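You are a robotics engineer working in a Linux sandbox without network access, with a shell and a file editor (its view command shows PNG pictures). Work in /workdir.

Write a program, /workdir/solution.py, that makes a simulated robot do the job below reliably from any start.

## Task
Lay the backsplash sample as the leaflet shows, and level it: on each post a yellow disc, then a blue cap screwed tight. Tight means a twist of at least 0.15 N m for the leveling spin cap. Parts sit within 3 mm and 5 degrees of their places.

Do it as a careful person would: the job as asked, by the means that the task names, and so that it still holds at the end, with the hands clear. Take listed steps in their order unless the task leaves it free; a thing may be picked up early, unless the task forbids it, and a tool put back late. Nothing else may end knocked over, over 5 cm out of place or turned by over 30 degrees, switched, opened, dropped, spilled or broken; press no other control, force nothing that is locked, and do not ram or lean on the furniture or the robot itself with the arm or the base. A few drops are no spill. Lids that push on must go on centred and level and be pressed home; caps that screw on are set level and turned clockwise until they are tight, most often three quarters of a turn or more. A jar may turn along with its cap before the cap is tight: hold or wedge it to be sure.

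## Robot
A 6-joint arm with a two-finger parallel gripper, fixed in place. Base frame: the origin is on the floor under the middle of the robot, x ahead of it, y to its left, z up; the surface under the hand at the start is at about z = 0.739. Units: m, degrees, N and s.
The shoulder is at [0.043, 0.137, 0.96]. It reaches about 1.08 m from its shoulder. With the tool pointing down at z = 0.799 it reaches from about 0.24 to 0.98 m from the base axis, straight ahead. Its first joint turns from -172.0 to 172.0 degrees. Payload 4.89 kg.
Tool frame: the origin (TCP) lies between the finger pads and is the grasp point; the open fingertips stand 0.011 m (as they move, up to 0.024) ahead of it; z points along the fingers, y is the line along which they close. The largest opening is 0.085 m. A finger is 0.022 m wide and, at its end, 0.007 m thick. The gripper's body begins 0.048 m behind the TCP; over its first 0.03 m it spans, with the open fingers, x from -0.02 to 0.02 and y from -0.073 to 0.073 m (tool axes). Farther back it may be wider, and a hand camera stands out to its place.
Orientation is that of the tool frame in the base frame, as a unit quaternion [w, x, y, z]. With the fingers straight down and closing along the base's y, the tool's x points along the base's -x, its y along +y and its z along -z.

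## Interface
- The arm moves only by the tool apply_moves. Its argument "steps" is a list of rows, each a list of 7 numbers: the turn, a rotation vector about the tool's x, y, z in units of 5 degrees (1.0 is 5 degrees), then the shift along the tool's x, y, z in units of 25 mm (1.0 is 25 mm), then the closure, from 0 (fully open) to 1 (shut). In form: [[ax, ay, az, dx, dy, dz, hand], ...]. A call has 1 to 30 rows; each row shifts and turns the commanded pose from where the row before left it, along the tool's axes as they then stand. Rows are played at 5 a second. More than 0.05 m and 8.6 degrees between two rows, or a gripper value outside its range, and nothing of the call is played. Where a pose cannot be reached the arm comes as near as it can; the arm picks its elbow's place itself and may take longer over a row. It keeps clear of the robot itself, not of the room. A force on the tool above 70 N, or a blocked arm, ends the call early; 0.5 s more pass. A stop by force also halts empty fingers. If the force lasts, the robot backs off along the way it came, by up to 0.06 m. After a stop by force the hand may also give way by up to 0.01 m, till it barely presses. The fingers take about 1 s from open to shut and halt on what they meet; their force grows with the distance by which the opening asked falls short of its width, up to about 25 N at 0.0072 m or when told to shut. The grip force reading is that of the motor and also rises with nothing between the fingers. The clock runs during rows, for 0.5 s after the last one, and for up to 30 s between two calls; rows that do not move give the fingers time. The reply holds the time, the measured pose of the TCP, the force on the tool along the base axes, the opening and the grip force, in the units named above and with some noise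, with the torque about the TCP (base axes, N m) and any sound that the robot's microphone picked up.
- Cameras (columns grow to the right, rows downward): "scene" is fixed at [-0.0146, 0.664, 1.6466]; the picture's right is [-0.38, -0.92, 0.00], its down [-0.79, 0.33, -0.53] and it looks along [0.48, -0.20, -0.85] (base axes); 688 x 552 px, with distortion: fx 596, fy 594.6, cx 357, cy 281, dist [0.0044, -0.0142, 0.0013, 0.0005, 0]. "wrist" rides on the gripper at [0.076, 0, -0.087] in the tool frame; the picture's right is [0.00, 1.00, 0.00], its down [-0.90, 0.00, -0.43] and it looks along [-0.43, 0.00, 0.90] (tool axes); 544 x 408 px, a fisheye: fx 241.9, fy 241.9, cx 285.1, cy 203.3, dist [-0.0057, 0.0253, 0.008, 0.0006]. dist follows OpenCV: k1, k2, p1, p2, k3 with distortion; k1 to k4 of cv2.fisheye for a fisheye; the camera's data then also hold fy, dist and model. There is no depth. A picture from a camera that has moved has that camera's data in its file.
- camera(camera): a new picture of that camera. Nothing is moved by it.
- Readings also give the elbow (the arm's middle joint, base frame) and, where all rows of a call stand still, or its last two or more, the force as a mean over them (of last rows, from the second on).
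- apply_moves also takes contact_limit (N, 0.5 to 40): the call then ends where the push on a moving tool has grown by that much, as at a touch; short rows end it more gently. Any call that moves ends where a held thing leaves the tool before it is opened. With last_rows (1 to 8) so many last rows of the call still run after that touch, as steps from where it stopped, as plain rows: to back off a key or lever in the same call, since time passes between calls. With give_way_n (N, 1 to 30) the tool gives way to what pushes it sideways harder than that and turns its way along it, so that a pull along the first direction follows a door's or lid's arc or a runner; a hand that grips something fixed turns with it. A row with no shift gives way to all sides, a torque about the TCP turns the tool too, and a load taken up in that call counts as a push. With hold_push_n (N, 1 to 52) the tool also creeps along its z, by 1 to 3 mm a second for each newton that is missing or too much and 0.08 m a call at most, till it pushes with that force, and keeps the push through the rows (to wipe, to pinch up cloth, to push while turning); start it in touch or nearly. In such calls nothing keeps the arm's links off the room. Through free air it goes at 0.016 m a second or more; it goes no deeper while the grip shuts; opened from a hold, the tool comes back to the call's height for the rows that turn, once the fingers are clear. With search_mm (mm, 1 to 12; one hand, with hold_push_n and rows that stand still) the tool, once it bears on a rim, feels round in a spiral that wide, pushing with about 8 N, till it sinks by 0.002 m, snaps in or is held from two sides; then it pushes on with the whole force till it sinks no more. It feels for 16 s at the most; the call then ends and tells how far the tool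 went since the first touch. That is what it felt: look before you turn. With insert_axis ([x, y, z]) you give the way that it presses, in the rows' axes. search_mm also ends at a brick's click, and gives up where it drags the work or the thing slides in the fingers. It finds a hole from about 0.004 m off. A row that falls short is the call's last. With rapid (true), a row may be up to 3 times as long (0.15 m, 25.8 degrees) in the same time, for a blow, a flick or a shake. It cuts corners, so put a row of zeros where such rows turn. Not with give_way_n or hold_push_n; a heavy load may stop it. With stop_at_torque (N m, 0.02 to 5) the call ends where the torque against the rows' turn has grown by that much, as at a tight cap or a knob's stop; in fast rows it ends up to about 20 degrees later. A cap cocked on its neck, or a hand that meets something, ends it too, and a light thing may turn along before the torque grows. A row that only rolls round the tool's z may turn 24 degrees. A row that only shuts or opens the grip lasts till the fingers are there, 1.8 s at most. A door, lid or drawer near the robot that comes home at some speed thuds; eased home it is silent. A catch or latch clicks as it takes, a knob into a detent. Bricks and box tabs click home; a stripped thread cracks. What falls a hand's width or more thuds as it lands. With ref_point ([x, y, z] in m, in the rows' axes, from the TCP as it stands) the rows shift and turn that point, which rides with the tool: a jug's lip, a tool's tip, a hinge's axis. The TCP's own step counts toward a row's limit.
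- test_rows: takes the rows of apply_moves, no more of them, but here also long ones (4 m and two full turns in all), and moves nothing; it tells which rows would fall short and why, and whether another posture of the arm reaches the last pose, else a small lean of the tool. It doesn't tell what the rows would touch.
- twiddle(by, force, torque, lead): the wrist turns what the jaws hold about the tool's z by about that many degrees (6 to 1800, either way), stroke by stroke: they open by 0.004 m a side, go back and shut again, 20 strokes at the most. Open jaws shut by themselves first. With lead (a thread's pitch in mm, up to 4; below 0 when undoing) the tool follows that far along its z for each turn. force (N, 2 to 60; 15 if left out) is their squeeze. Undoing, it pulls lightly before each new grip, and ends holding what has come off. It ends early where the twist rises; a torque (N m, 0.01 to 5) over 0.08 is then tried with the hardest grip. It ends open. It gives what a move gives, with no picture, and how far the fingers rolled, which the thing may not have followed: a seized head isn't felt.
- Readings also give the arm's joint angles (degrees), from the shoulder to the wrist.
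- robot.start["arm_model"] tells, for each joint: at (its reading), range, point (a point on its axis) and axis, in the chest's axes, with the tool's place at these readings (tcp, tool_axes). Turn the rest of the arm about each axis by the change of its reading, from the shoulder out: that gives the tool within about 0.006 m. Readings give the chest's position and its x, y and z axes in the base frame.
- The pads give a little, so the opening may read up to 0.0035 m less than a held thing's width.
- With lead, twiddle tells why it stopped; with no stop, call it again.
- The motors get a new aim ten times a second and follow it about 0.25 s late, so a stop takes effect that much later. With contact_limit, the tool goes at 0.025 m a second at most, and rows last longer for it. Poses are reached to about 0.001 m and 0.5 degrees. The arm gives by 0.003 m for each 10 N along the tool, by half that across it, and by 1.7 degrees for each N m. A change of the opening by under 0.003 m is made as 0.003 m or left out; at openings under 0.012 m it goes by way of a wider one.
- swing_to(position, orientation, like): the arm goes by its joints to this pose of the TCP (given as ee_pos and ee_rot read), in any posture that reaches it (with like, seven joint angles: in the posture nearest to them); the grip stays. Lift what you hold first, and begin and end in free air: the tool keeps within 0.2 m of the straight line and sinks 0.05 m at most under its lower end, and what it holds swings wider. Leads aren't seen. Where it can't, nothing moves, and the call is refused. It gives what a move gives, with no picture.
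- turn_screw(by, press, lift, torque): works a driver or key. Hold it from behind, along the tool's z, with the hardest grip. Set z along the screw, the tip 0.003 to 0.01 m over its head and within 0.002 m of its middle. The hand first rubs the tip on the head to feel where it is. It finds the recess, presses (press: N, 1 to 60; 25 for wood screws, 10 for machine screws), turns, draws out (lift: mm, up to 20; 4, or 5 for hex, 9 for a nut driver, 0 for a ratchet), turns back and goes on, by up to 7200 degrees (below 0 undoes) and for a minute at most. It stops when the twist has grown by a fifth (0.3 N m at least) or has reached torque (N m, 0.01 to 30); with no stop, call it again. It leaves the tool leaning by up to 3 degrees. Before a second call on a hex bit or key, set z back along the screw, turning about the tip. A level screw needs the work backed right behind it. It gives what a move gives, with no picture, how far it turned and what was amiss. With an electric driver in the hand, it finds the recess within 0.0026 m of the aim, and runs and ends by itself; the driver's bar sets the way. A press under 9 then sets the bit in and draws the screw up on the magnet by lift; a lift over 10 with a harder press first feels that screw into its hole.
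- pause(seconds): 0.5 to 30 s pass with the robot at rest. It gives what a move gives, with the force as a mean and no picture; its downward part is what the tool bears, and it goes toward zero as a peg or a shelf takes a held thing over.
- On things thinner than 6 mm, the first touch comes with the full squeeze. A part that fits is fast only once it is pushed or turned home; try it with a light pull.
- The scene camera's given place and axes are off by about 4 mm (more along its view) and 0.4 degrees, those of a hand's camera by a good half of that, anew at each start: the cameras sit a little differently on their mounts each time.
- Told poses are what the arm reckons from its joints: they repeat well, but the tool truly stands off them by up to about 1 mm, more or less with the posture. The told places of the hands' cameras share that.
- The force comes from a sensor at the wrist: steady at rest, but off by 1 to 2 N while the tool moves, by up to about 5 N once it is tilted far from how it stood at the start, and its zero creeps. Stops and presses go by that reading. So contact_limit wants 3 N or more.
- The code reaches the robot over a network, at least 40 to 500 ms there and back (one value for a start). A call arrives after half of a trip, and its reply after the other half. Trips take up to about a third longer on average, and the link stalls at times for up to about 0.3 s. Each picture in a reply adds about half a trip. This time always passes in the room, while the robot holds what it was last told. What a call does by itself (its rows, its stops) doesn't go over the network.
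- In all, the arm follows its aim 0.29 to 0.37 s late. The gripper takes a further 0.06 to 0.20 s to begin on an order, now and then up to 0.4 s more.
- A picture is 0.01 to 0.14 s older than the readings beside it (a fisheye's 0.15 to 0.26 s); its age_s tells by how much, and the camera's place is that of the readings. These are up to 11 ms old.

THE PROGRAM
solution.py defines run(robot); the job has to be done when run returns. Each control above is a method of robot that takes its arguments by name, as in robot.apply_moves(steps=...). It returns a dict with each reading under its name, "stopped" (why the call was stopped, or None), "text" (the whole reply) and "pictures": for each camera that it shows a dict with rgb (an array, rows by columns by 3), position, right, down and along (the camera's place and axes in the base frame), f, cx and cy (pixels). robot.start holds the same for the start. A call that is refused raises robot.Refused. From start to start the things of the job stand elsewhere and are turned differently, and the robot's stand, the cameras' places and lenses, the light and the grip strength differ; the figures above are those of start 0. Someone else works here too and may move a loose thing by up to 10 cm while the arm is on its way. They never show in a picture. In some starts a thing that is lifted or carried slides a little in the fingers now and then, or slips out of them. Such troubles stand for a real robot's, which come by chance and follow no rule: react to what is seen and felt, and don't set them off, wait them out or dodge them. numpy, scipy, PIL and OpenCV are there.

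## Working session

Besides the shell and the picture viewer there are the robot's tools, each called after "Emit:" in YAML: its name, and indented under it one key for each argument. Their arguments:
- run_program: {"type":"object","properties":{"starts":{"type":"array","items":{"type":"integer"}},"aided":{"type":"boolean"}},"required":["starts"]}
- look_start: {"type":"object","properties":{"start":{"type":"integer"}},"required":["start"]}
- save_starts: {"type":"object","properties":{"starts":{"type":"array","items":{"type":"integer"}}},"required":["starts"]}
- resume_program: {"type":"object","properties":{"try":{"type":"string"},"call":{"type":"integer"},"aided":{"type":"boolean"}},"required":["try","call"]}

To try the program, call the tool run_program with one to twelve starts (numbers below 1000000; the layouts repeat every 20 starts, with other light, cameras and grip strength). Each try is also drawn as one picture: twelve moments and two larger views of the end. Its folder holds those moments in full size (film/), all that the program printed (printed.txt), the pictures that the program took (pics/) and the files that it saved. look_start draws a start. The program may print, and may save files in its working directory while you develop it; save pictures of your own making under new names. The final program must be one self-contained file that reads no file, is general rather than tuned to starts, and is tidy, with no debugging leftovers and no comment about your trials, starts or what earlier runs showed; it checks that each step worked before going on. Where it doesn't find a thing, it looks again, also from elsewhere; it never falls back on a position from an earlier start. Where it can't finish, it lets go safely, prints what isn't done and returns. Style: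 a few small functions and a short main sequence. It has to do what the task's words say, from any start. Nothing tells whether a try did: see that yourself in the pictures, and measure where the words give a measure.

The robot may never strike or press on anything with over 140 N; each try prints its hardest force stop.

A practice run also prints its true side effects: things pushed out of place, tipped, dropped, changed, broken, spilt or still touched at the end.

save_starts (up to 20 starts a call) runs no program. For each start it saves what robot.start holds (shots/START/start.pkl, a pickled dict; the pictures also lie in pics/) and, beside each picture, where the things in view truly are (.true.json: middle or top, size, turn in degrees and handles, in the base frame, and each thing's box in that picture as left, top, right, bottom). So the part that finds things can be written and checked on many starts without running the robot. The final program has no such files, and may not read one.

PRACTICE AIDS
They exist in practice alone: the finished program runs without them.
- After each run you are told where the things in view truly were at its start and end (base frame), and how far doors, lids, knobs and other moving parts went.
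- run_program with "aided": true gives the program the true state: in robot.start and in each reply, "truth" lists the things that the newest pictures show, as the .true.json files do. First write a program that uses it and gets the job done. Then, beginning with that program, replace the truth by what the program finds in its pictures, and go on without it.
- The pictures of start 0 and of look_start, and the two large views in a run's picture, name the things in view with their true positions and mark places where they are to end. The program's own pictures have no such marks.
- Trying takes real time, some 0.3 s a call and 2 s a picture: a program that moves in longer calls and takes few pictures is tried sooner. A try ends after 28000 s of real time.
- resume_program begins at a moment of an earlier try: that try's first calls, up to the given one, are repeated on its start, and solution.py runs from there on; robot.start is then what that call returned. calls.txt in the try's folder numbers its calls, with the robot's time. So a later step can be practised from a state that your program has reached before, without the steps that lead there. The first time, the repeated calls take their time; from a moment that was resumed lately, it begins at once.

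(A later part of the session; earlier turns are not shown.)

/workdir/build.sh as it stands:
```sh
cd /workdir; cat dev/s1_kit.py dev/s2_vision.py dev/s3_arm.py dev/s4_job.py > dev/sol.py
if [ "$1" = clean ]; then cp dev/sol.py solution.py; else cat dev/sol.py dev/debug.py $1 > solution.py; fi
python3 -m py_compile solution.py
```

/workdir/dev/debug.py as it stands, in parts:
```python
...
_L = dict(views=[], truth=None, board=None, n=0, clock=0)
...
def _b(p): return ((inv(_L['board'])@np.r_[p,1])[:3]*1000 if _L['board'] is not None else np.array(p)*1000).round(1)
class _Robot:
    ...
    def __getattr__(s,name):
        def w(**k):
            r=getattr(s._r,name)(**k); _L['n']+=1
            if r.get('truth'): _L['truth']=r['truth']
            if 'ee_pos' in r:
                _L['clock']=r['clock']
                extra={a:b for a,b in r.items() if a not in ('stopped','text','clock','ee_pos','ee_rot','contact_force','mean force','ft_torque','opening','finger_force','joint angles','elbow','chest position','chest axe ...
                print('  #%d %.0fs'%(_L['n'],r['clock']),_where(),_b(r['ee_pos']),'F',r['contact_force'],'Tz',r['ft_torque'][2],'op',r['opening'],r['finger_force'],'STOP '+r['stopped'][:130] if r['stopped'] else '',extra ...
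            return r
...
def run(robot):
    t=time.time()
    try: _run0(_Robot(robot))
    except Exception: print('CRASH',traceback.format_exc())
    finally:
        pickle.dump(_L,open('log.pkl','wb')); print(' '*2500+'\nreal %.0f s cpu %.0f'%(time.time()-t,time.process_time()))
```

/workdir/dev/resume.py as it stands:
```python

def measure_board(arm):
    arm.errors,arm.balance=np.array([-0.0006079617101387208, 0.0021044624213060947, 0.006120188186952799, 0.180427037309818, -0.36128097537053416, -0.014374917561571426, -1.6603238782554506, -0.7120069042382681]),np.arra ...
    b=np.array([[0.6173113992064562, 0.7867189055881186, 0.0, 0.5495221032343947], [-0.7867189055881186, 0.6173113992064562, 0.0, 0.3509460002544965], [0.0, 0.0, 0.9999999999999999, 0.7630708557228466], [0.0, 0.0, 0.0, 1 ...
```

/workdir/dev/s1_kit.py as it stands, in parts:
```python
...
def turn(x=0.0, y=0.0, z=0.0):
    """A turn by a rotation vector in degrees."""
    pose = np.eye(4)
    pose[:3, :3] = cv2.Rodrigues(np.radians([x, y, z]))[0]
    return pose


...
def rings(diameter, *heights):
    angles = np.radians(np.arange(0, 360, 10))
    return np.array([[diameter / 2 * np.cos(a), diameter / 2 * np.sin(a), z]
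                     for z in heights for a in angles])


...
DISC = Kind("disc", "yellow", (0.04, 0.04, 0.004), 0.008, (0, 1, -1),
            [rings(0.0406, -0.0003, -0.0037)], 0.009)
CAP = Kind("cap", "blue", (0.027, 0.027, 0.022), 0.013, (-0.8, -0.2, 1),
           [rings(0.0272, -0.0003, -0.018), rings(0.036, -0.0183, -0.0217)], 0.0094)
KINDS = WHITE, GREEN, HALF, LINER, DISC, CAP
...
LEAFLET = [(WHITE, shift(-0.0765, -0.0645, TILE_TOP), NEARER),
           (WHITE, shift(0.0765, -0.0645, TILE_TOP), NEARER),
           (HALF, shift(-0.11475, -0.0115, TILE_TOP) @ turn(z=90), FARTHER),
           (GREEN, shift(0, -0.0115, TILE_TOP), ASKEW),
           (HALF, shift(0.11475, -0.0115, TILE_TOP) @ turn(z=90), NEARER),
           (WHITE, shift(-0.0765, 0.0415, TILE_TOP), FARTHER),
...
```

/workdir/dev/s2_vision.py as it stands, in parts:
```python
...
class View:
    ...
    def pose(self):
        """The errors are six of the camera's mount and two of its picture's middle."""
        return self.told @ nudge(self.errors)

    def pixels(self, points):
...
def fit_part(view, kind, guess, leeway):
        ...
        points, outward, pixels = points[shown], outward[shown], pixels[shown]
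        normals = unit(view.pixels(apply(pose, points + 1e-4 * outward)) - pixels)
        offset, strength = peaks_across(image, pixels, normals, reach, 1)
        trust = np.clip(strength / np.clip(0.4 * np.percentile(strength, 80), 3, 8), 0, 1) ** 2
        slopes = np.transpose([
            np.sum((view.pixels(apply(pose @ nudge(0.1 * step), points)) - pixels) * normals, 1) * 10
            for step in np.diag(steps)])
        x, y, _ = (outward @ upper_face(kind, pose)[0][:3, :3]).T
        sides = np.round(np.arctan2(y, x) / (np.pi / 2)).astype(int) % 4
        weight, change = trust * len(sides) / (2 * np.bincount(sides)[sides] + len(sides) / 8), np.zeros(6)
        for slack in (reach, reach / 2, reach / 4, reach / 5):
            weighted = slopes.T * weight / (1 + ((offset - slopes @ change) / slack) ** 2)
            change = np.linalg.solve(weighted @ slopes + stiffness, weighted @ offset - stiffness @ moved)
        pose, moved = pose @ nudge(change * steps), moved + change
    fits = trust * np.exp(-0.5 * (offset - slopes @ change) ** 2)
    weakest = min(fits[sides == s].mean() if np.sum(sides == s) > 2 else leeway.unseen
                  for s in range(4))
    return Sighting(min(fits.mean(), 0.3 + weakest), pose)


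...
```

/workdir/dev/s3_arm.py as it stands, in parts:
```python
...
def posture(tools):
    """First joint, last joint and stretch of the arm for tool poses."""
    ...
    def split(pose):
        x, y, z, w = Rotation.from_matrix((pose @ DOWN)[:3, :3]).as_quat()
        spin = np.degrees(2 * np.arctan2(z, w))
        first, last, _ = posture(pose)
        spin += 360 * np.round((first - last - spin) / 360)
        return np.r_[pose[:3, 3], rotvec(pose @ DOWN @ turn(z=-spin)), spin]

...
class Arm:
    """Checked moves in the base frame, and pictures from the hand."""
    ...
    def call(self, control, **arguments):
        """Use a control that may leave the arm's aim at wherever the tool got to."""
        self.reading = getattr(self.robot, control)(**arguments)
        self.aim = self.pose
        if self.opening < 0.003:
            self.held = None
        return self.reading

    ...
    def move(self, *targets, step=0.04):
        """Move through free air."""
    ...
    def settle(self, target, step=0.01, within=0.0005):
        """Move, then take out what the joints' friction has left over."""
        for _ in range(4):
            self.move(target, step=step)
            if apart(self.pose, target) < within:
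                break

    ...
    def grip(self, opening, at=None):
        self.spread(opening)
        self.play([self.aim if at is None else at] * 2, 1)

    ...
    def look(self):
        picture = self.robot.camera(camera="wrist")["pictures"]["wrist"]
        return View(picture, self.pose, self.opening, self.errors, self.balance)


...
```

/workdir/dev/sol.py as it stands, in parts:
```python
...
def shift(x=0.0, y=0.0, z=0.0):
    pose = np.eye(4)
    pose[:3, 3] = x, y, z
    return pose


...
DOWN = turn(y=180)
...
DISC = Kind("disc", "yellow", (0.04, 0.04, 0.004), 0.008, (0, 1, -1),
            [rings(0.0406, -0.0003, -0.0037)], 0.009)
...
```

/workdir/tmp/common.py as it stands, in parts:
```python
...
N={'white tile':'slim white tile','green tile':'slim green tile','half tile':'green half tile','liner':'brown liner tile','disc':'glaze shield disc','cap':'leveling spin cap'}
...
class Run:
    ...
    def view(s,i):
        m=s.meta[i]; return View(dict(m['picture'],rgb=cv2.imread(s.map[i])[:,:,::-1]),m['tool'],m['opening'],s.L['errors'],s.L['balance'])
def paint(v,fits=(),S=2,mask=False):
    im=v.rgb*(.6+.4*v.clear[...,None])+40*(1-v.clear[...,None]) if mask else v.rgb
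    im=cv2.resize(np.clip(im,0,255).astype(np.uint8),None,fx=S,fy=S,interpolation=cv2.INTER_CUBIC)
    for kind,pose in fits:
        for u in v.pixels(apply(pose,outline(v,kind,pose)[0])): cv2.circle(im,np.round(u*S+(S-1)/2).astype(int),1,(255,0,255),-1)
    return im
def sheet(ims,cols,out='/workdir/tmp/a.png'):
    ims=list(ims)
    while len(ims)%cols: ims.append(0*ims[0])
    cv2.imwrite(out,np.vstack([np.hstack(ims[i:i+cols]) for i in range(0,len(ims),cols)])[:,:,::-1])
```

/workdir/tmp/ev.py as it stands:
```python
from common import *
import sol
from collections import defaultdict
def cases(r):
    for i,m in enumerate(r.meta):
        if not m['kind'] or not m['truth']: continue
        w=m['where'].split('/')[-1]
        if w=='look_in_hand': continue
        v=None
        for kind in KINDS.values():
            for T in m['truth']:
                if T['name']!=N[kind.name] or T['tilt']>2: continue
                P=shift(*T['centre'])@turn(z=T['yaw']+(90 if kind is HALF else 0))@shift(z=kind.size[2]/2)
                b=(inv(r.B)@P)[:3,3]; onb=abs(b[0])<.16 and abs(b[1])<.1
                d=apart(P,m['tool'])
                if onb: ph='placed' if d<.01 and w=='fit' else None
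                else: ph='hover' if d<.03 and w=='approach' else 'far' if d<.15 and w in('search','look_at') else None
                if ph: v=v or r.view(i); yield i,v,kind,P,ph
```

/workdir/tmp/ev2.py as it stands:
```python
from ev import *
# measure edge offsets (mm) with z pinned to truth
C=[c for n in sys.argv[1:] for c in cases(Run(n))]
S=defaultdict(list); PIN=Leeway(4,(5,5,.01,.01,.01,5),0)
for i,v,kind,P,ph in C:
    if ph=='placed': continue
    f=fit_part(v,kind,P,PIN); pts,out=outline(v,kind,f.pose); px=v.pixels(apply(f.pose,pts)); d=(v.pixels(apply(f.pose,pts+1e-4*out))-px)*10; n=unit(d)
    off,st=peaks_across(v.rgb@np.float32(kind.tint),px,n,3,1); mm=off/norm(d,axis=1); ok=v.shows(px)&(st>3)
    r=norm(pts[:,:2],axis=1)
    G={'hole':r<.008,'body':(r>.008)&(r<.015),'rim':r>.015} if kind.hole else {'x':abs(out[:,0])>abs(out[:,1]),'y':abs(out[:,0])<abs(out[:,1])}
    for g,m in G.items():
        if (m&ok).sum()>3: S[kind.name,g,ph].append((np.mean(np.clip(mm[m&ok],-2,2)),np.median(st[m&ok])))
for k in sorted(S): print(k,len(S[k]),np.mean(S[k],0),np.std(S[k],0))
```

```bash
cd /workdir; grep -v "settle/move\|rise/move\|  view" runs/010_start0/printed.txt | sed -n '/=== PART/,$p' | grep  "===\|Trying\|fit \|HELD\|GRASP\|thread/feel\|tighten\|twid\|stopped\|sound\|/grip" | cut -c1-260 | head -120
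```

```text
=== PART 8 liner [76.5 79.5 15. ] call 4
    GRASP rel 90 lean 19 [ 34.11 -46.65   0.73]
    fit loose q=0.63 liner at [-156.5  179.    24.3] tilt 92.2 ERR [ 8.7  5.5 26.4] truetilt 90 dyaw 5.5
    fit loose q=0.92 liner at [-166.4  173.    -5.5] tilt 87.0 ERR [-1.2 -0.5 -3.4] truetilt 90 dyaw -0.7
    GRASP rel 90 lean 19 [ 42.08 -40.47   0.77]
    fit loose q=0.96 liner at [-167.4  174.6   -2.6] tilt 90.0 ERR [-2.2  1.1 -0.5] truetilt 90 dyaw 0.3
    GRASP rel 90 lean 4 [ 39.96 -39.29   0.7 ]
    fit loose q=0.94 liner at [-165.8  173.7   -3.8] tilt 85.8 ERR [-0.6  0.2 -1.7] truetilt 90 dyaw 0.0
    GRASP rel 90 lean 4 [ 39.92 -39.12   0.67]
  #16 561s fit/pick/grip [-167.7  172.1   22.1] F [-0.4, -1.1, 2.7] Tz 0.05 op 0.0151 25.1  
    fit look_in_hand q=0.68 liner at [-166.2  173.2   56.1] tilt 85.8 ERR [-0.4  0.5 -1.8] truetilt 87 dyaw 0.6
    fit look_in_hand q=0.69 liner at [-166.3  173.2   56. ] tilt 85.8 ERR [-0.5  0.5 -1.9] truetilt 87 dyaw 0.7
    HELD [ 0.51 -7.52 25.82] zaxis [ -0.37 -89.63] yaw 0.37
  #21 575s fit/set_aside/feel [  59.3 -230.6    1.9] F [-3.7, 0.1, 2.7] Tz 0.27 op 0.0151 24.7 STOP stopped in row 16: the force on the tool changed by as much as was asked; the commanded pose now lies on the row's line, as far al {'stopped in row 16': "the fo
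  #22 576s set_aside/release/grip [  61.1 -230.9    5. ] F [-3.2, 1.2, 1.5] Tz 0.22 op 0.0213 0.4  
    fit loose q=0.91 liner at [  71.8 -232.1  -19.6] tilt 5.7 ERR [ 1.6 -0.9 -2.5] truetilt 0 dyaw 0.2
    GRASP rel 0 lean 6 [  5.86 -31.33   0.24]
    fit loose q=0.96 liner at [  70.8 -231.3  -16.7] tilt 0.0 ERR [ 0.6 -0.1  0.4] truetilt 0 dyaw -0.4
    fit loose q=0.96 liner at [  70.8 -231.3  -16.6] tilt 0.0 ERR [ 0.6 -0.1  0.5] truetilt 0 dyaw -0.4
    GRASP rel 0 lean 0 [  4.1  -32.48   0.27]
  #33 596s fit/pick/grip [  70.5 -231.1    6.2] F [0.2, -0.2, 1.1] Tz 0.01 op 0.0199 24.9  
    fit look_in_hand q=0.83 liner at [  71.3 -231.    59.3] tilt 0.1 ERR [0.3 0.8 0.4] truetilt 0 dyaw -0.3
    HELD [-0.32 -0.53 15.37] zaxis [-0.32  0.01] yaw 0.04
    fit look_in_hand q=0.95 liner at [76.  80.4 26.3] tilt 0.4 ERR [ 0.  -0.4  0.4] truetilt 0 dyaw 0.1
    HELD [ 0.06 -0.14 14.98] zaxis [-0.19 -0.  ] yaw 0.14
  #41 611s lay_tile/release/grip [76.1 80.1 34. ] F [0.3, 0.1, 2.0] Tz 0.01 op 0.0272 0.0  
  #44 617s fit/press_tile/feel [76.3 79.3 38.6] F [0.1, -0.2, 1.5] Tz 0.0 op 0.0 18.4 STOP stopped in row 10: the force on the tool changed by as much as was asked; the commanded pose now lies on the row's line, as far al {'stopped in row 10': "the force on th
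=== DONE liner at [76.5 79.5  7.5] tilt 0.0 ERR [0.3 0.1 0.6] truetilt 0 dyaw 0.1
=== PART 9 disc [-114.7  -38.    14. ] call 46
    GRASP rel 0 lean 0 [62.27 32.27  0.55]
    fit loose q=0.94 disc at [-404.7  -66.3   -3.7] tilt 0.0 ERR [ 0.   0.7 -1.6] truetilt 0
    fit loose q=0.96 disc at [-404.8   10.3   -4.2] tilt 0.0 ERR [ 0.5  1.8 -2.1] truetilt 0
    fit loose q=0.93 disc at [-405.    84.    -2.6] tilt 0.0 ERR [ 0.   0.7 -0.5] truetilt 0
    GRASP rel 0 lean 0 [62.22 32.22  0.55]
  #53 633s fit/pick/grip [-403.9  -66.4   13.2] F [0.1, -0.1, 1.2] Tz 0.0 op 0.0392 25.0  
    fit look_in_hand q=0.70 disc at [-403.9  -65.6   65.4] tilt 0.1 ERR [ 0.8  1.4 -2.5] truetilt 0
    fit look_in_hand q=0.71 disc at [-403.9  -65.7   65.7] tilt 0.4 ERR [ 0.8  1.3 -2.2] truetilt 0
    HELD [-0.64 -0.21 14.74] zaxis [-0.11  0.01] yaw 0.00
    fit look_in_hand q=0.86 disc at [-114.9  -37.6   65.9] tilt 0.2 ERR [-0.3  1.5 -2. ] truetilt 0
    HELD [-0.96 -0.04 14.89] zaxis [-0.16 -0.01] yaw 0.00
  #60 645s fit/thread/feel [-114.9  -39.    33.4] F [-0.3, -0.3, 1.3] Tz 0.02 op 0.0392 25.4  
  #61 648s thread/release/grip [-114.9  -39.    33.5] F [-0.5, -0.1, 1.3] Tz 0.02 op 0.0493 0.1  
=== DONE disc at [-114.7  -38.    12. ] tilt 0.0 ERR [0.6 1.9 0.1] truetilt 0
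=== PART 10 disc [-38.2  15.   14. ] call 63
    GRASP rel 0 lean 0 [59.78 29.78  0.61]
    fit loose q=0.96 disc at [-404.8    8.7   -3.9] tilt 0.0 ERR [ 0.5  0.2 -1.8] truetilt 0
    fit loose q=0.96 disc at [-404.9   85.4   -4.3] tilt 0.0 ERR [ 0.1  2.1 -2.2] truetilt 0
    fit loose q=0.96 disc at [-405.3  160.    -3.3] tilt 0.0 ERR [-0.5  1.9 -1.2] truetilt 0
    GRASP rel 0 lean 0 [59.75 29.75  0.61]
  #70 662s fit/pick/grip [-404.7    8.7   12.8] F [-0.4, 0.0, 1.2] Tz 0.01 op 0.0392 24.4  
    fit look_in_hand q=0.70 disc at [-404.5    9.3   65.1] tilt 0.3 ERR [ 0.   1.5 -1.8] truetilt 0
    fit look_in_hand q=0.70 disc at [-404.4    9.5   64.8] tilt 0.2 ERR [ 0.1  1.7 -2.1] truetilt 0
    HELD [-0.56 -0.25 14.78] zaxis [ 0.05 -0.01] yaw -0.00
    fit look_in_hand q=0.77 disc at [-38.   14.8  66.6] tilt 0.3 ERR [ 0.3  1.9 -1.3] truetilt 0
    fit look_in_hand q=0.78 disc at [-37.9  15.2  66.1] tilt 0.5 ERR [ 0.4  2.3 -1.8] truetilt 0
    HELD [-1.92 -0.5  14.67] zaxis [ 0.05 -0.02] yaw -0.00
  #79 678s fit/thread/feel [-38.4  13.4  39.4] F [0.5, 0.7, 1.6] Tz 0.0 op 0.0392 24.4 STOP stopped in row 14: the force on the tool changed by as much as was asked; the commanded pose now lies on the row's line, as far al {'stopped in row 14': "the force on t
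  #80 679s thread/release/grip [-38.4  13.4  39.4] F [-0.1, -0.1, 1.7] Tz 0.0 op 0.0493 0.1  
=== DONE disc at [-38.2  15.   12. ] tilt 0.0 ERR [0.1 2.1 0.1] truetilt 0
=== PART 11 disc [ 38.3 -38.   14. ] call 82
    GRASP rel 0 lean 0 [57.66 27.66  0.67]
    fit loose q=0.96 disc at [-404.7   83.5   -2.9] tilt 0.0 ERR [ 0.3  0.2 -0.8] truetilt 0
    fit loose q=0.93 disc at [-404.7  160.2   -3.8] tilt 0.0 ERR [ 0.1  2.1 -1.7] truetilt 0
    GRASP rel 0 lean 0 [57.71 27.71  0.68]
  #90 696s fit/pick/grip [-405.3   83.5   13.6] F [0.2, -0.6, 1.2] Tz 0.0 op 0.0395 24.6  
    fit look_in_hand q=0.67 disc at [-404.    83.6   65. ] tilt 0.2 ERR [-0.4  0.2 -0.9] truetilt 0
    fit look_in_hand q=0.72 disc at [-403.7   84.3   63.8] tilt 0.3 ERR [-0.1  0.9 -2.1] truetilt 0
    HELD [-0.17 -0.23 14.83] zaxis [-0.36 -0.02] yaw 0.00
    fit look_in_hand q=0.74 disc at [ 38.7 -37.3  64.1] tilt 0.2 ERR [ 0.3  1.1 -1.8] truetilt 0
    fit look_in_hand q=0.87 disc at [ 38.5 -36.3  62.8] tilt 0.1 ERR [ 0.1  2.1 -3.1] truetilt 0
    HELD [-1.78 -0.2  16.67] zaxis [-0.23 -0.04] yaw 0.00
  #96 707s fit/thread/feel [ 37.9 -39.1  32.7] F [-0.5, 0.0, 1.2] Tz 0.01 op 0.0395 25.0  
  #97 709s thread/release/grip [ 37.9 -39.1  32.7] F [-0.5, 0.3, 1.6] Tz 0.01 op 0.0493 0.0  
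=== DONE disc at [ 38.3 -38.   12. ] tilt 0.0 ERR [0.5 1.2 0.1] truetilt 0
=== PART 12 disc [114.8  15.   14. ] call 99
    GRASP rel 0 lean 0 [56.05 26.05  0.74]
    fit loose q=0.96 disc at [-404.9  158.4   -3.2] tilt 0.0 ERR [-0.1  0.3 -1.1] truetilt 0
    fit loose q=0.69 disc at [-171.    93.7   -6.9] tilt 20.0
    GRASP rel 0 lean 0 [56.01 26.01  0.74]
  #106 725s fit/pick/grip [-404.3  158.9   13. ] F [-0.3, -0.2, 1.4] Tz 0.01 op 0.0392 24.4  
    fit look_in_hand q=0.87 disc at [-404.   158.8   65.5] tilt 0.1 ERR [ 0.8  0.7 -1.4] truetilt 0
    HELD [ 0.06 -0.12 14.53] zaxis [-0.42 -0.02] yaw -0.00
    fit look_in_hand q=0.77 disc at [114.7  14.9  65.3] tilt 0.3 ERR [-0.1  1.4 -1.6] truetilt 0
    fit look_in_hand q=0.79 disc at [114.8  15.5  64.3] tilt 0.6 ERR [ 0.   2.  -2.6] truetilt 0
    HELD [-0.74 -0.13 14.65] zaxis [-0.45 -0.03] yaw -0.00
  #112 738s fit/thread/feel [114.3  14.4  33.7] F [0.3, 0.0, 1.1] Tz 0.02 op 0.0392 24.6  
  #113 740s thread/release/grip [114.3  14.4  33.8] F [-0.2, 0.0, 1.3] Tz 0.03 op 0.0493 0.0  
=== DONE disc at [114.8  15.   12. ] tilt 0.0 ERR [0.  1.5 0.1] truetilt 0
=== PART 13 cap [-114.7  -38.    36. ] call 115
    GRASP rel 0 lean 0 [-0.47 29.53  0.65]
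    fit loose q=0.95 cap at [341.1  61.5  -1. ] tilt 0.0
    fit loose q=0.94 cap at [421.4 -80.6  -1.6] tilt 0.0 ERR [ 1.2 -0.6 -0.5] truetilt 0
    fit loose q=0.98 cap at [329.1 189.9  -1.4] tilt 0.0 ERR [ 0.5  1.  -0.3] truetilt 0
    GRASP rel 0 lean 0 [-0.5  29.5   0.65]
  #122 755s fit/pick/grip [341.1  61.8  20.6] F [0.2, 0.0, 1.1] Tz 0.01 op 0.0269 24.9  
    fit look_in_hand q=0.89 cap at [341.   61.8  60.4] tilt 0.1
    HELD [ 0.23 -0.07 10.86] zaxis [ 0.15 -0.  ] yaw -0.00
    fit look_in_hand q=0.75 cap at [-113.9  -40.9   60.6] tilt 0.1 ERR [-0.2  0.2 -0.3] truetilt 0
    fit look_in_hand q=0.78 cap at [-113.9  -40.2   59.4] tilt 0.7 ERR [-0.2  0.9 -1.5] truetilt 0
    HELD [ 0.26 -0.25 11.1 ] zaxis [0.16 0.02] yaw -0.00
  #131 769s fit/thread/feel [-115.3  -38.    58.4] F [-0.1, 0.2, 1.8] Tz 0.03 op 0.0269 24.8 STOP stopped in row 10: the force on the tool changed by as much as was asked; the commanded pose now lies on the row's line, as far al {'stopped in row 10': "the forc
  #132 771s thread/release/grip [-115.3  -38.    58.4] F [0.3, 0.0, 1.9] Tz 0.02 op 0.0367 0.1  
  #137 841s fit/fit/tighten [-115.5  -38.8   51. ] F [-0.1, 0.1, 1.5] Tz 0.0 op 0.0403 0.0  {'fingers rolled': 1060.0, 'strokes': 7}
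  #138 886s fit/fit/tighten [-115.5  -38.8   48.1] F [0.5, -0.2, 1.3] Tz 0.02 op 0.0395 0.1 STOP the twist at the wrist rose to the torque asked for {'fingers rolled': 383.0, 'strokes': 5}
stopped: the twist at the wrist rose to the torque asked for
=== DONE cap at [-114.7  -38.    25. ] tilt 0.0
=== PART 14 cap [-38.2  15.   36. ] call 140
    GRASP rel 0 lean 0 [-13.07  31.93   0.58]
    fit loose q=0.94 cap at [420.3 -79.5  -1.6] tilt 0.0 ERR [ 0.1  0.5 -0.5] truetilt 0
    fit loose q=0.96 cap at [411.2 145.5  -1.6] tilt 0.0 ERR [ 0.1  2.2 -0.5] truetilt 0
    GRASP rel 0 lean 0 [-13.06  31.94   0.58]
  #147 902s fit/pick/grip [420.4 -79.4  20. ] F [0.1, 0.1, 0.9] Tz 0.01 op 0.0269 24.6  
    fit look_in_hand q=0.79 cap at [420.6 -79.3  60.3] tilt 0.0 ERR [ 0.4  0.7 -0.6] truetilt 0
    fit look_in_hand q=0.82 cap at [420.5 -79.3  60.5] tilt 0.3 ERR [ 0.3  0.7 -0.4] truetilt 0
    HELD [ 0.1  -0.04 10.63] zaxis [0.16 0.02] yaw -0.00
    fit look_in_hand q=0.91 cap at [-38.4  14.6  60.5] tilt 0.3 ERR [ 0.1  0.3 -0.4] truetilt 0
    HELD [ 0.36 -0.35 10.59] zaxis [0.17 0.04] yaw -0.00
  #154 914s fit/thread/feel [-38.3  15.6  57.9] F [-0.3, -0.1, 1.7] Tz 0.02 op 0.0269 25.0 STOP stopped in row 10: the force on the tool changed by as much as was asked; the commanded pose now lies on the row's line, as far al {'stopped in row 10': "the force 
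  #155 916s thread/release/grip [-38.3  15.6  57.9] F [0.1, -0.1, 2.0] Tz 0.02 op 0.0367 0.1  
  #157 982s fit/fit/tighten [-38.6  14.7  49.2] F [0.4, -0.3, 1.5] Tz 0.01 op 0.0409 0.0  {'fingers rolled': 1060.0, 'strokes': 7}
```

View /workdir/runs/010_start0/film.png

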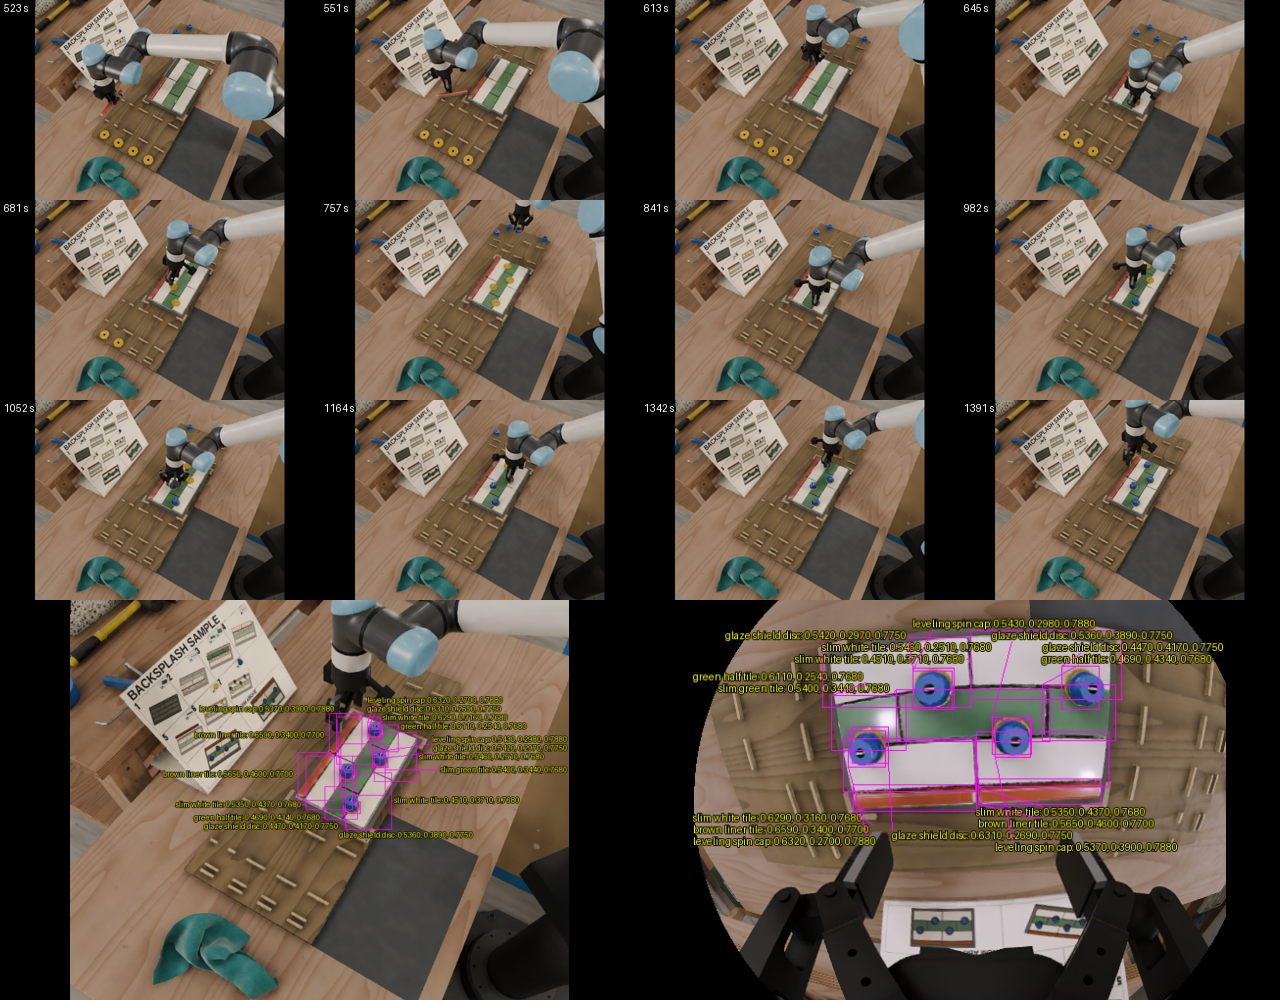

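```bash
cd /workdir && grep -A16 "#138 " runs/010_start0/printed.txt | cut -c1-250; grep "tighten \[" runs/010_start0/printed.txt | cut -c1-200; grep -n twiddle runs/010_start0/calls.txt; cat > tmp/t4.py <<'EOF'
from common import *
r=Run(10); ims=[]; S=6
for i,m in enumerate(r.meta):
    if m['kind']=='disc' and ('look_in_hand' in m['where'] or 'approach' in m['where']) and len(ims)<3:
        v=r.view(i); T=min([t for t in m['truth'] if t['name']==N['disc']],key=lambda t:norm(t['centre']-v.tool[:3,3]))
        P=v.tool@DOWN; P[:3,3]=T['centre']; P=P@shift(z=.002); u=v.pixels(P[:3,3]).astype(int)
        ims.append(paint(v,[(DISC,P)],S)[(u[1]-48)*S:(u[1]+48)*S,(u[0]-48)*S:(u[0]+48)*S])
sheet(ims,3)
EOF
python3 tmp/t4.py; python3 tmp/ev2.py 10 | grep "cap\|disc"
```

```text
  #138 886s fit/fit/tighten [-115.5  -38.8   48.1] F [0.5, -0.2, 1.3] Tz 0.02 op 0.0395 0.1 STOP the twist at the wrist rose to the torque asked for {'fingers rolled': 383.0, 'strokes': 5}
clock: 886.0
ee_pos: [0.4477, 0.4179, 0.8112]
ee_rot: [0.002, -0.195, 0.981, -0.003]
contact_force: [0.5, -0.2, 1.3]
mean force: [0.5, -0.08, 1.32]
ft_torque: [0.03, 0.07, 0.02]
opening: 0.0395
finger_force: 0.1
joint angles: [33.7, 26.3, 0.0, 110.9, 137.2, 90.4, 11.2]
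elbow: [0.2129, 0.1101, 1.3411]
chest position: [-0.0, 0.0, 0.9601]
chest axes: [[1.0, 0.0, 0.0], [0.0, 1.0, 0.0], [0.0, 0.0, 1.0]]
stops so far: 1, the hardest at 79 N
fingers rolled: 383.0
strokes: 5
stopped: the twist at the wrist rose to the torque asked for
  #137 841s fit/fit/tighten [-115.5  -38.8   51. ] F [-0.1, 0.1, 1.5] Tz 0.0 op 0.0403 0.0  {'fingers rolled': 1060.0, 'strokes': 7}
  #138 886s fit/fit/tighten [-115.5  -38.8   48.1] F [0.5, -0.2, 1.3] Tz 0.02 op 0.0395 0.1 STOP the twist at the wrist rose to the torque asked for {'fingers rolled': 383.0, 'strokes': 5}
  #157 982s fit/fit/tighten [-38.6  14.7  49.2] F [0.4, -0.3, 1.5] Tz 0.01 op 0.0409 0.0  {'fingers rolled': 1060.0, 'strokes': 7}
  #158 1052s fit/fit/tighten [-37.9  15.1  46. ] F [0.1, -0.3, 1.7] Tz 0.02 op 0.0409 0.0  {'fingers rolled': 598.0, 'strokes': 8}
  #159 1066s fit/fit/tighten [-38.4  15.   45.9] F [-0.2, -0.4, 1.4] Tz 0.01 op 0.0403 0.1 STOP the twist at the wrist rose to the torque asked for {'fingers rolled': 20.0, 'strokes': 2}
  #180 1164s fit/fit/tighten [ 37.8 -39.   50.5] F [-0.1, -0.2, 1.3] Tz 0.01 op 0.0409 0.1  {'fingers rolled': 1070.0, 'strokes': 7}
  #181 1210s fit/fit/tighten [ 37.5 -38.1  47.9] F [-0.7, -1.2, 1.1] Tz 0.0 op 0.0403 0.1 STOP the twist at the wrist rose to the torque asked for {'fingers rolled': 396.0, 'strokes': 5}
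  #222 1342s fit/fit/tighten [114.3  14.7  50.9] F [-0.7, -0.5, 0.8] Tz 0.01 op 0.0392 0.2  {'fingers rolled': 1080.0, 'strokes': 7}
  #223 1386s fit/fit/tighten [114.4  15.   47.5] F [-1.0, -0.6, 1.1] Tz 0.01 op 0.0395 0.2 STOP the twist at the wrist rose to the torque asked for {'fingers rolled': 361.0, 'strokes': 5}
422:422 840.9 s twiddle
423:423 886.0 s twiddle
442:442 982.2 s twiddle
443:443 1052.3 s twiddle
444:444 1066.1 s twiddle
465:465 1163.8 s twiddle
466:466 1209.9 s twiddle
507:507 1341.6 s twiddle
508:508 1386.4 s twiddle
('cap', 'body', 'far') 1 [-0.11 36.34] [0. 0.]
('cap', 'body', 'hover') 3 [-0.12 36.86] [0.04 0.65]
('cap', 'hole', 'far') 1 [ 0.22 26.68] [0. 0.]
('cap', 'hole', 'hover') 3 [-0.13 24.18] [0.01 1.58]
('cap', 'rim', 'far') 1 [-0.03 30.1 ] [0. 0.]
('cap', 'rim', 'hover') 3 [ 0.03 30.42] [0.04 1.44]
('disc', 'hole', 'hover') 4 [-0.13 31.56] [0.02 1.73]
('disc', 'rim', 'hover') 4 [-0.22 19.9 ] [0.06 0.96]
```

View /workdir/tmp/a.png

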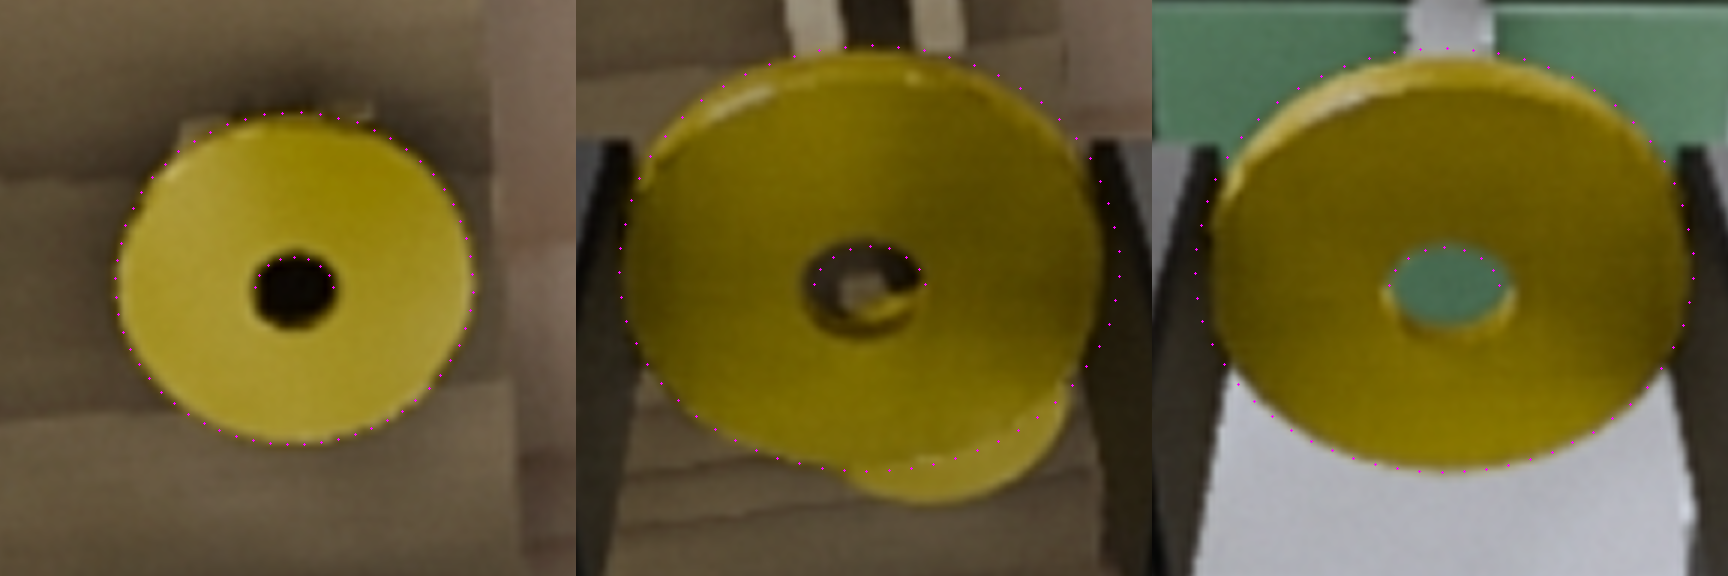

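```bash
cd /workdir && python3 - <<'EOF'
p='dev/s1_kit.py'; s=open(p).read()
s=s.replace("[rings(0.0406, -0.0003, -0.0037)], 0.009)","[rings(0.04, -0.0005, -0.0035)], 0.0098)").replace("rings(0.0272,","rings(0.027,").replace("-0.0217)], 0.0094)","-0.0217)], 0.0098)")
open(p,'w').write(s)
p='dev/s2_vision.py'; s=open(p).read()
s=s.replace('''.astype(int) % 4
''','''.astype(int) % 4
        sides[norm(points[:, :2], axis=1) < kind.hole] = 4
''')
s=s.replace("                  for s in range(4))","                  for s in {0, 1, 2, 3, *sides})")
open(p,'w').write(s)
p='dev/debug.py'; s=open(p).read()
s=s.replace("if a not in ('stopped',","if not a.startswith('stopped') and a not in ('stopped',").replace("r['stopped'][:130]","r['stopped'].split(';')[0][:110]")
s=s.replace("print(' '*2500+'\\nreal","print('\\n'*30+'real")
open(p,'w').write(s)
EOF
cat dev/resume.py > dev/e5.py; cat >> dev/e5.py <<'EOF'
def _run0(robot):
    arm=Arm(robot); board=measure_board(arm); place=board@LEAFLET[14][1]
    def cap():
        arm.look(); t=min([t for t in _L['truth'] if 'cap' in t['name']],key=lambda t:norm(t['centre']-place[:3,3])); print('CAP',_b(t['centre']),t['yaw'],t['tilt'],'j6',arm.reading['joint angles'][5],{k:v for k,v in t.items() if k not in('name','centre','size','yaw','tilt','box','foot_top_z')})
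    def wind():
        tool=shift(*place[:2,3],arm.pose[2,3])@DOWN
        tool=tool@turn(z=-160-posture(tool)[1]); arm.settle(tool); arm.grip(0)
    def roll(deg,n,**k):
        r=arm.call('apply_moves',steps=[[0,0,deg/5,0,0,0,arm.closure]]*n+[[0]*6+[arm.closure]]*2,**k); print('    j6',r['joint angles'][5],r['ft_torque']); return r
    cap(); wind(); cap()
    for i in range(3): roll(24,4,stop_at_torque=.12)
    cap()
    arm.grip(.04); arm.move(shift(z=-.0015)@arm.aim); wind(); cap()
    for i in range(30):
        r=roll(5,2)
        if i%3==2: cap()
        if abs(r['ft_torque'][2])>1.3: break
    cap(); arm.grip(.04); cap(); arm.grip(0)
    for i in range(6): roll(-2,1)
    cap()
EOF
sh build.sh dev/e5.py
```

```text
(no output)
```

Emit:
resume_program:
  try: "010_start0"
  call: 442
  aided: true

```text
start 0: the program ran to its end; ended at 1021 s after 65 calls; force stops 0; side effects: none; picture: runs/011_start0/film.png
truly, at the start (base frame, m): slim white tile middle [0.312, 0.521, 0.764], turned -52.0 degrees; slim white tile middle [0.658, 0.08, 0.764], turned -52.0 degrees; green half tile middle [0.765, 0.203, 0.764], turned -52.0 degrees; slim green tile middle [0.375, 0.57, 0.764], turned -52.0 degrees; green half tile middle [0.828, 0.252, 0.764], turned -52.0 degrees; slim white tile middle [0.438, 0.62, 0.764], turned -52.0 degrees; slim white tile middle [0.721, 0.13, 0.764], turned -52.0 degrees; brown liner tile middle [0.489, 0.66, 0.766], turned -52.0 degrees; brown liner tile middle [0.528, 0.691, 0.766], turned -52.0 degrees; glaze shield disc middle [0.247, 0.628, 0.761], turned -52.0 degrees; glaze shield disc middle [0.306, 0.675, 0.761], turned -52.0 degrees; glaze shield disc middle [0.365, 0.721, 0.761],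 turned -52.0 degrees; glaze shield disc middle [0.424, 0.767, 0.761], turned -52.0 degrees; leveling spin cap middle [0.746, -0.029, 0.762], turned 134.0 degrees; leveling spin cap middle [0.916, 0.116, 0.762], turned -36.0 degrees; leveling spin cap middle [0.901, 0.209, 0.762], turned -12.0 degrees
truly, at the end (base frame, m): slim white tile middle [0.535, 0.437, 0.768], turned 128.0 degrees; slim white tile middle [0.629, 0.316, 0.768], turned -52.0 degrees; green half tile middle [0.469, 0.434, 0.768], turned -52.0 degrees; slim green tile middle [0.54, 0.344, 0.768], turned 128.0 degrees; green half tile middle [0.611, 0.254, 0.768], turned -52.0 degrees; slim white tile middle [0.452, 0.371, 0.768], turned 128.0 degrees; slim white tile middle [0.546, 0.251, 0.768], turned -51.0 degrees; brown liner tile middle [0.565, 0.46, 0.77], turned 128.0 degrees; brown liner tile middle [0.659, 0.34, 0.77], turned 128.0 degrees; glaze shield disc middle [0.447, 0.417, 0.775], turned -41.0 degrees; glaze shield disc middle [0.537, 0.389, 0.775], turned -42.0 degrees; glaze shield disc middle [0.542, 0.297, 0.775], turned -42.0 degrees; glaze shield disc middle [0.632, 0.269, 0.775], turned -41.0 degrees; leveling spin cap middle [0.916, 0.116, 0.762], turned -36.0 degrees; leveling spin cap middle [0.901, 0.209, 0.762], turned -12.0 degrees; leveling spin cap middle [0.448, 0.418, 0.788], turned 100.0 degrees
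oll [-37.7  15.1  61.9] F [0.0, -0.2, 1.5] Tz 0.01 op 0.0 20.1  
    j6 90.1 [0.02, -0.01, 0.01]
  view 10 _run0/cap
CAP [-115.4  -38.5   24.9] 100.0 0 j6 90.1 {}
  #43 991s _run0/roll [-37.7  15.2  62. ] F [0.1, -0.5, 1.4] Tz 0.01 op 0.0 20.1  
    j6 90.0 [0.08, 0.03, 0.01]
  #44 993s _run0/roll [-37.6  15.2  61.8] F [-0.1, 0.0, 1.7] Tz 0.03 op 0.0 19.8  
    j6 90.0 [0.01, -0.01, 0.03]
  #45 994s _run0/roll [-37.7  15.3  61.8] F [-0.4, -0.6, 1.3] Tz 0.01 op 0.0 20.2  
    j6 90.0 [0.08, -0.06, 0.01]
  view 11 _run0/cap
CAP [-115.4  -38.5   24.9] 100.0 0 j6 90.0 {}
  #47 997s _run0/roll [-37.9  15.1  61.9] F [0.3, -0.4, 1.3] Tz 0.0 op 0.0 19.5  
    j6 90.0 [0.07, 0.05, 0.0]
  #48 998s _run0/roll [-37.9  15.1  61.9] F [-0.2, -0.6, 1.6] Tz 0.01 op 0.0 19.9  
    j6 90.1 [0.1, -0.02, 0.01]
  #49 1000s _run0/roll [-37.9  15.1  62. ] F [-0.2, -0.9, 1.6] Tz 0.01 op 0.0 20.2  
    j6 90.1 [0.13, -0.02, 0.01]
  view 12 _run0/cap
CAP [-115.4  -38.5   24.9] 100.0 0 j6 90.1 {}
  #51 1002s _run0/roll [-37.9  15.1  62. ] F [0.0, -0.4, 1.4] Tz 0.01 op 0.0 19.8  
    j6 90.1 [0.07, 0.01, 0.01]
  #52 1004s _run0/roll [-38.   15.2  62.1] F [0.5, -0.5, 1.6] Tz 0.01 op 0.0 19.9  
    j6 90.1 [0.08, 0.08, 0.01]
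  #53 1005s _run0/roll [-37.9  15.1  62.1] F [0.0, -0.5, 1.1] Tz 0.01 op 0.0 20.7  
    j6 90.1 [0.08, 0.0, 0.01]
  view 13 _run0/cap
CAP [-115.4  -38.5   24.9] 100.0 0 j6 90.1 {}
  view 14 _run0/cap
CAP [-115.4  -38.5   24.9] 100.0 0 j6 90.1 {}
  #56 1008s _run0/grip [-37.9  15.1  62.1] F [0.3, -0.7, 1.0] Tz 0.01 op 0.04 0.0  
  view 15 _run0/cap
CAP [-115.4  -38.5   24.9] 100.0 0 j6 90.1 {}
  #58 1011s _run0/grip [-37.9  15.1  62.1] F [0.3, -0.4, 1.1] Tz 0.01 op 0.0 20.8  
  #59 1013s _run0/roll [-37.9  15.1  62.1] F [0.1, -0.6, 0.9] Tz 0.01 op 0.0 20.2  
    j6 90.1 [0.1, 0.02, 0.01]
  #60 1014s _run0/roll [-37.9  15.1  62.1] F [0.1, -0.6, 1.5] Tz 0.01 op 0.0 19.9  
    j6 90.1 [0.09, 0.01, 0.01]
  #61 1016s _run0/roll [-37.9  15.1  62.2] F [-0.1, 0.4, 1.6] Tz 0.02 op 0.0 20.6  
    j6 90.1 [-0.06, -0.02, 0.02]
  #62 1017s _run0/roll [-37.9  15.2  62.2] F [0.5, -0.2, 1.4] Tz 0.03 op 0.0 19.5  
    j6 90.1 [0.04, 0.09, 0.03]
  #63 1019s _run0/roll [-37.9  15.2  62.2] F [0.4, -0.6, 1.5] Tz 0.02 op 0.0 19.9  
    j6 90.1 [0.08, 0.07, 0.02]
  #64 1020s _run0/roll [-37.9  15.2  62.2] F [-0.3, -0.3, 1.8] Tz 0.01 op 0.0 20.2  
    j6 90.1 [0.05, -0.02, 0.01]
  view 16 _run0/cap
CAP [-115.4  -38.5   24.9] 100.0 0 j6 90.1 {}






























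real 102 s cpu 1
```

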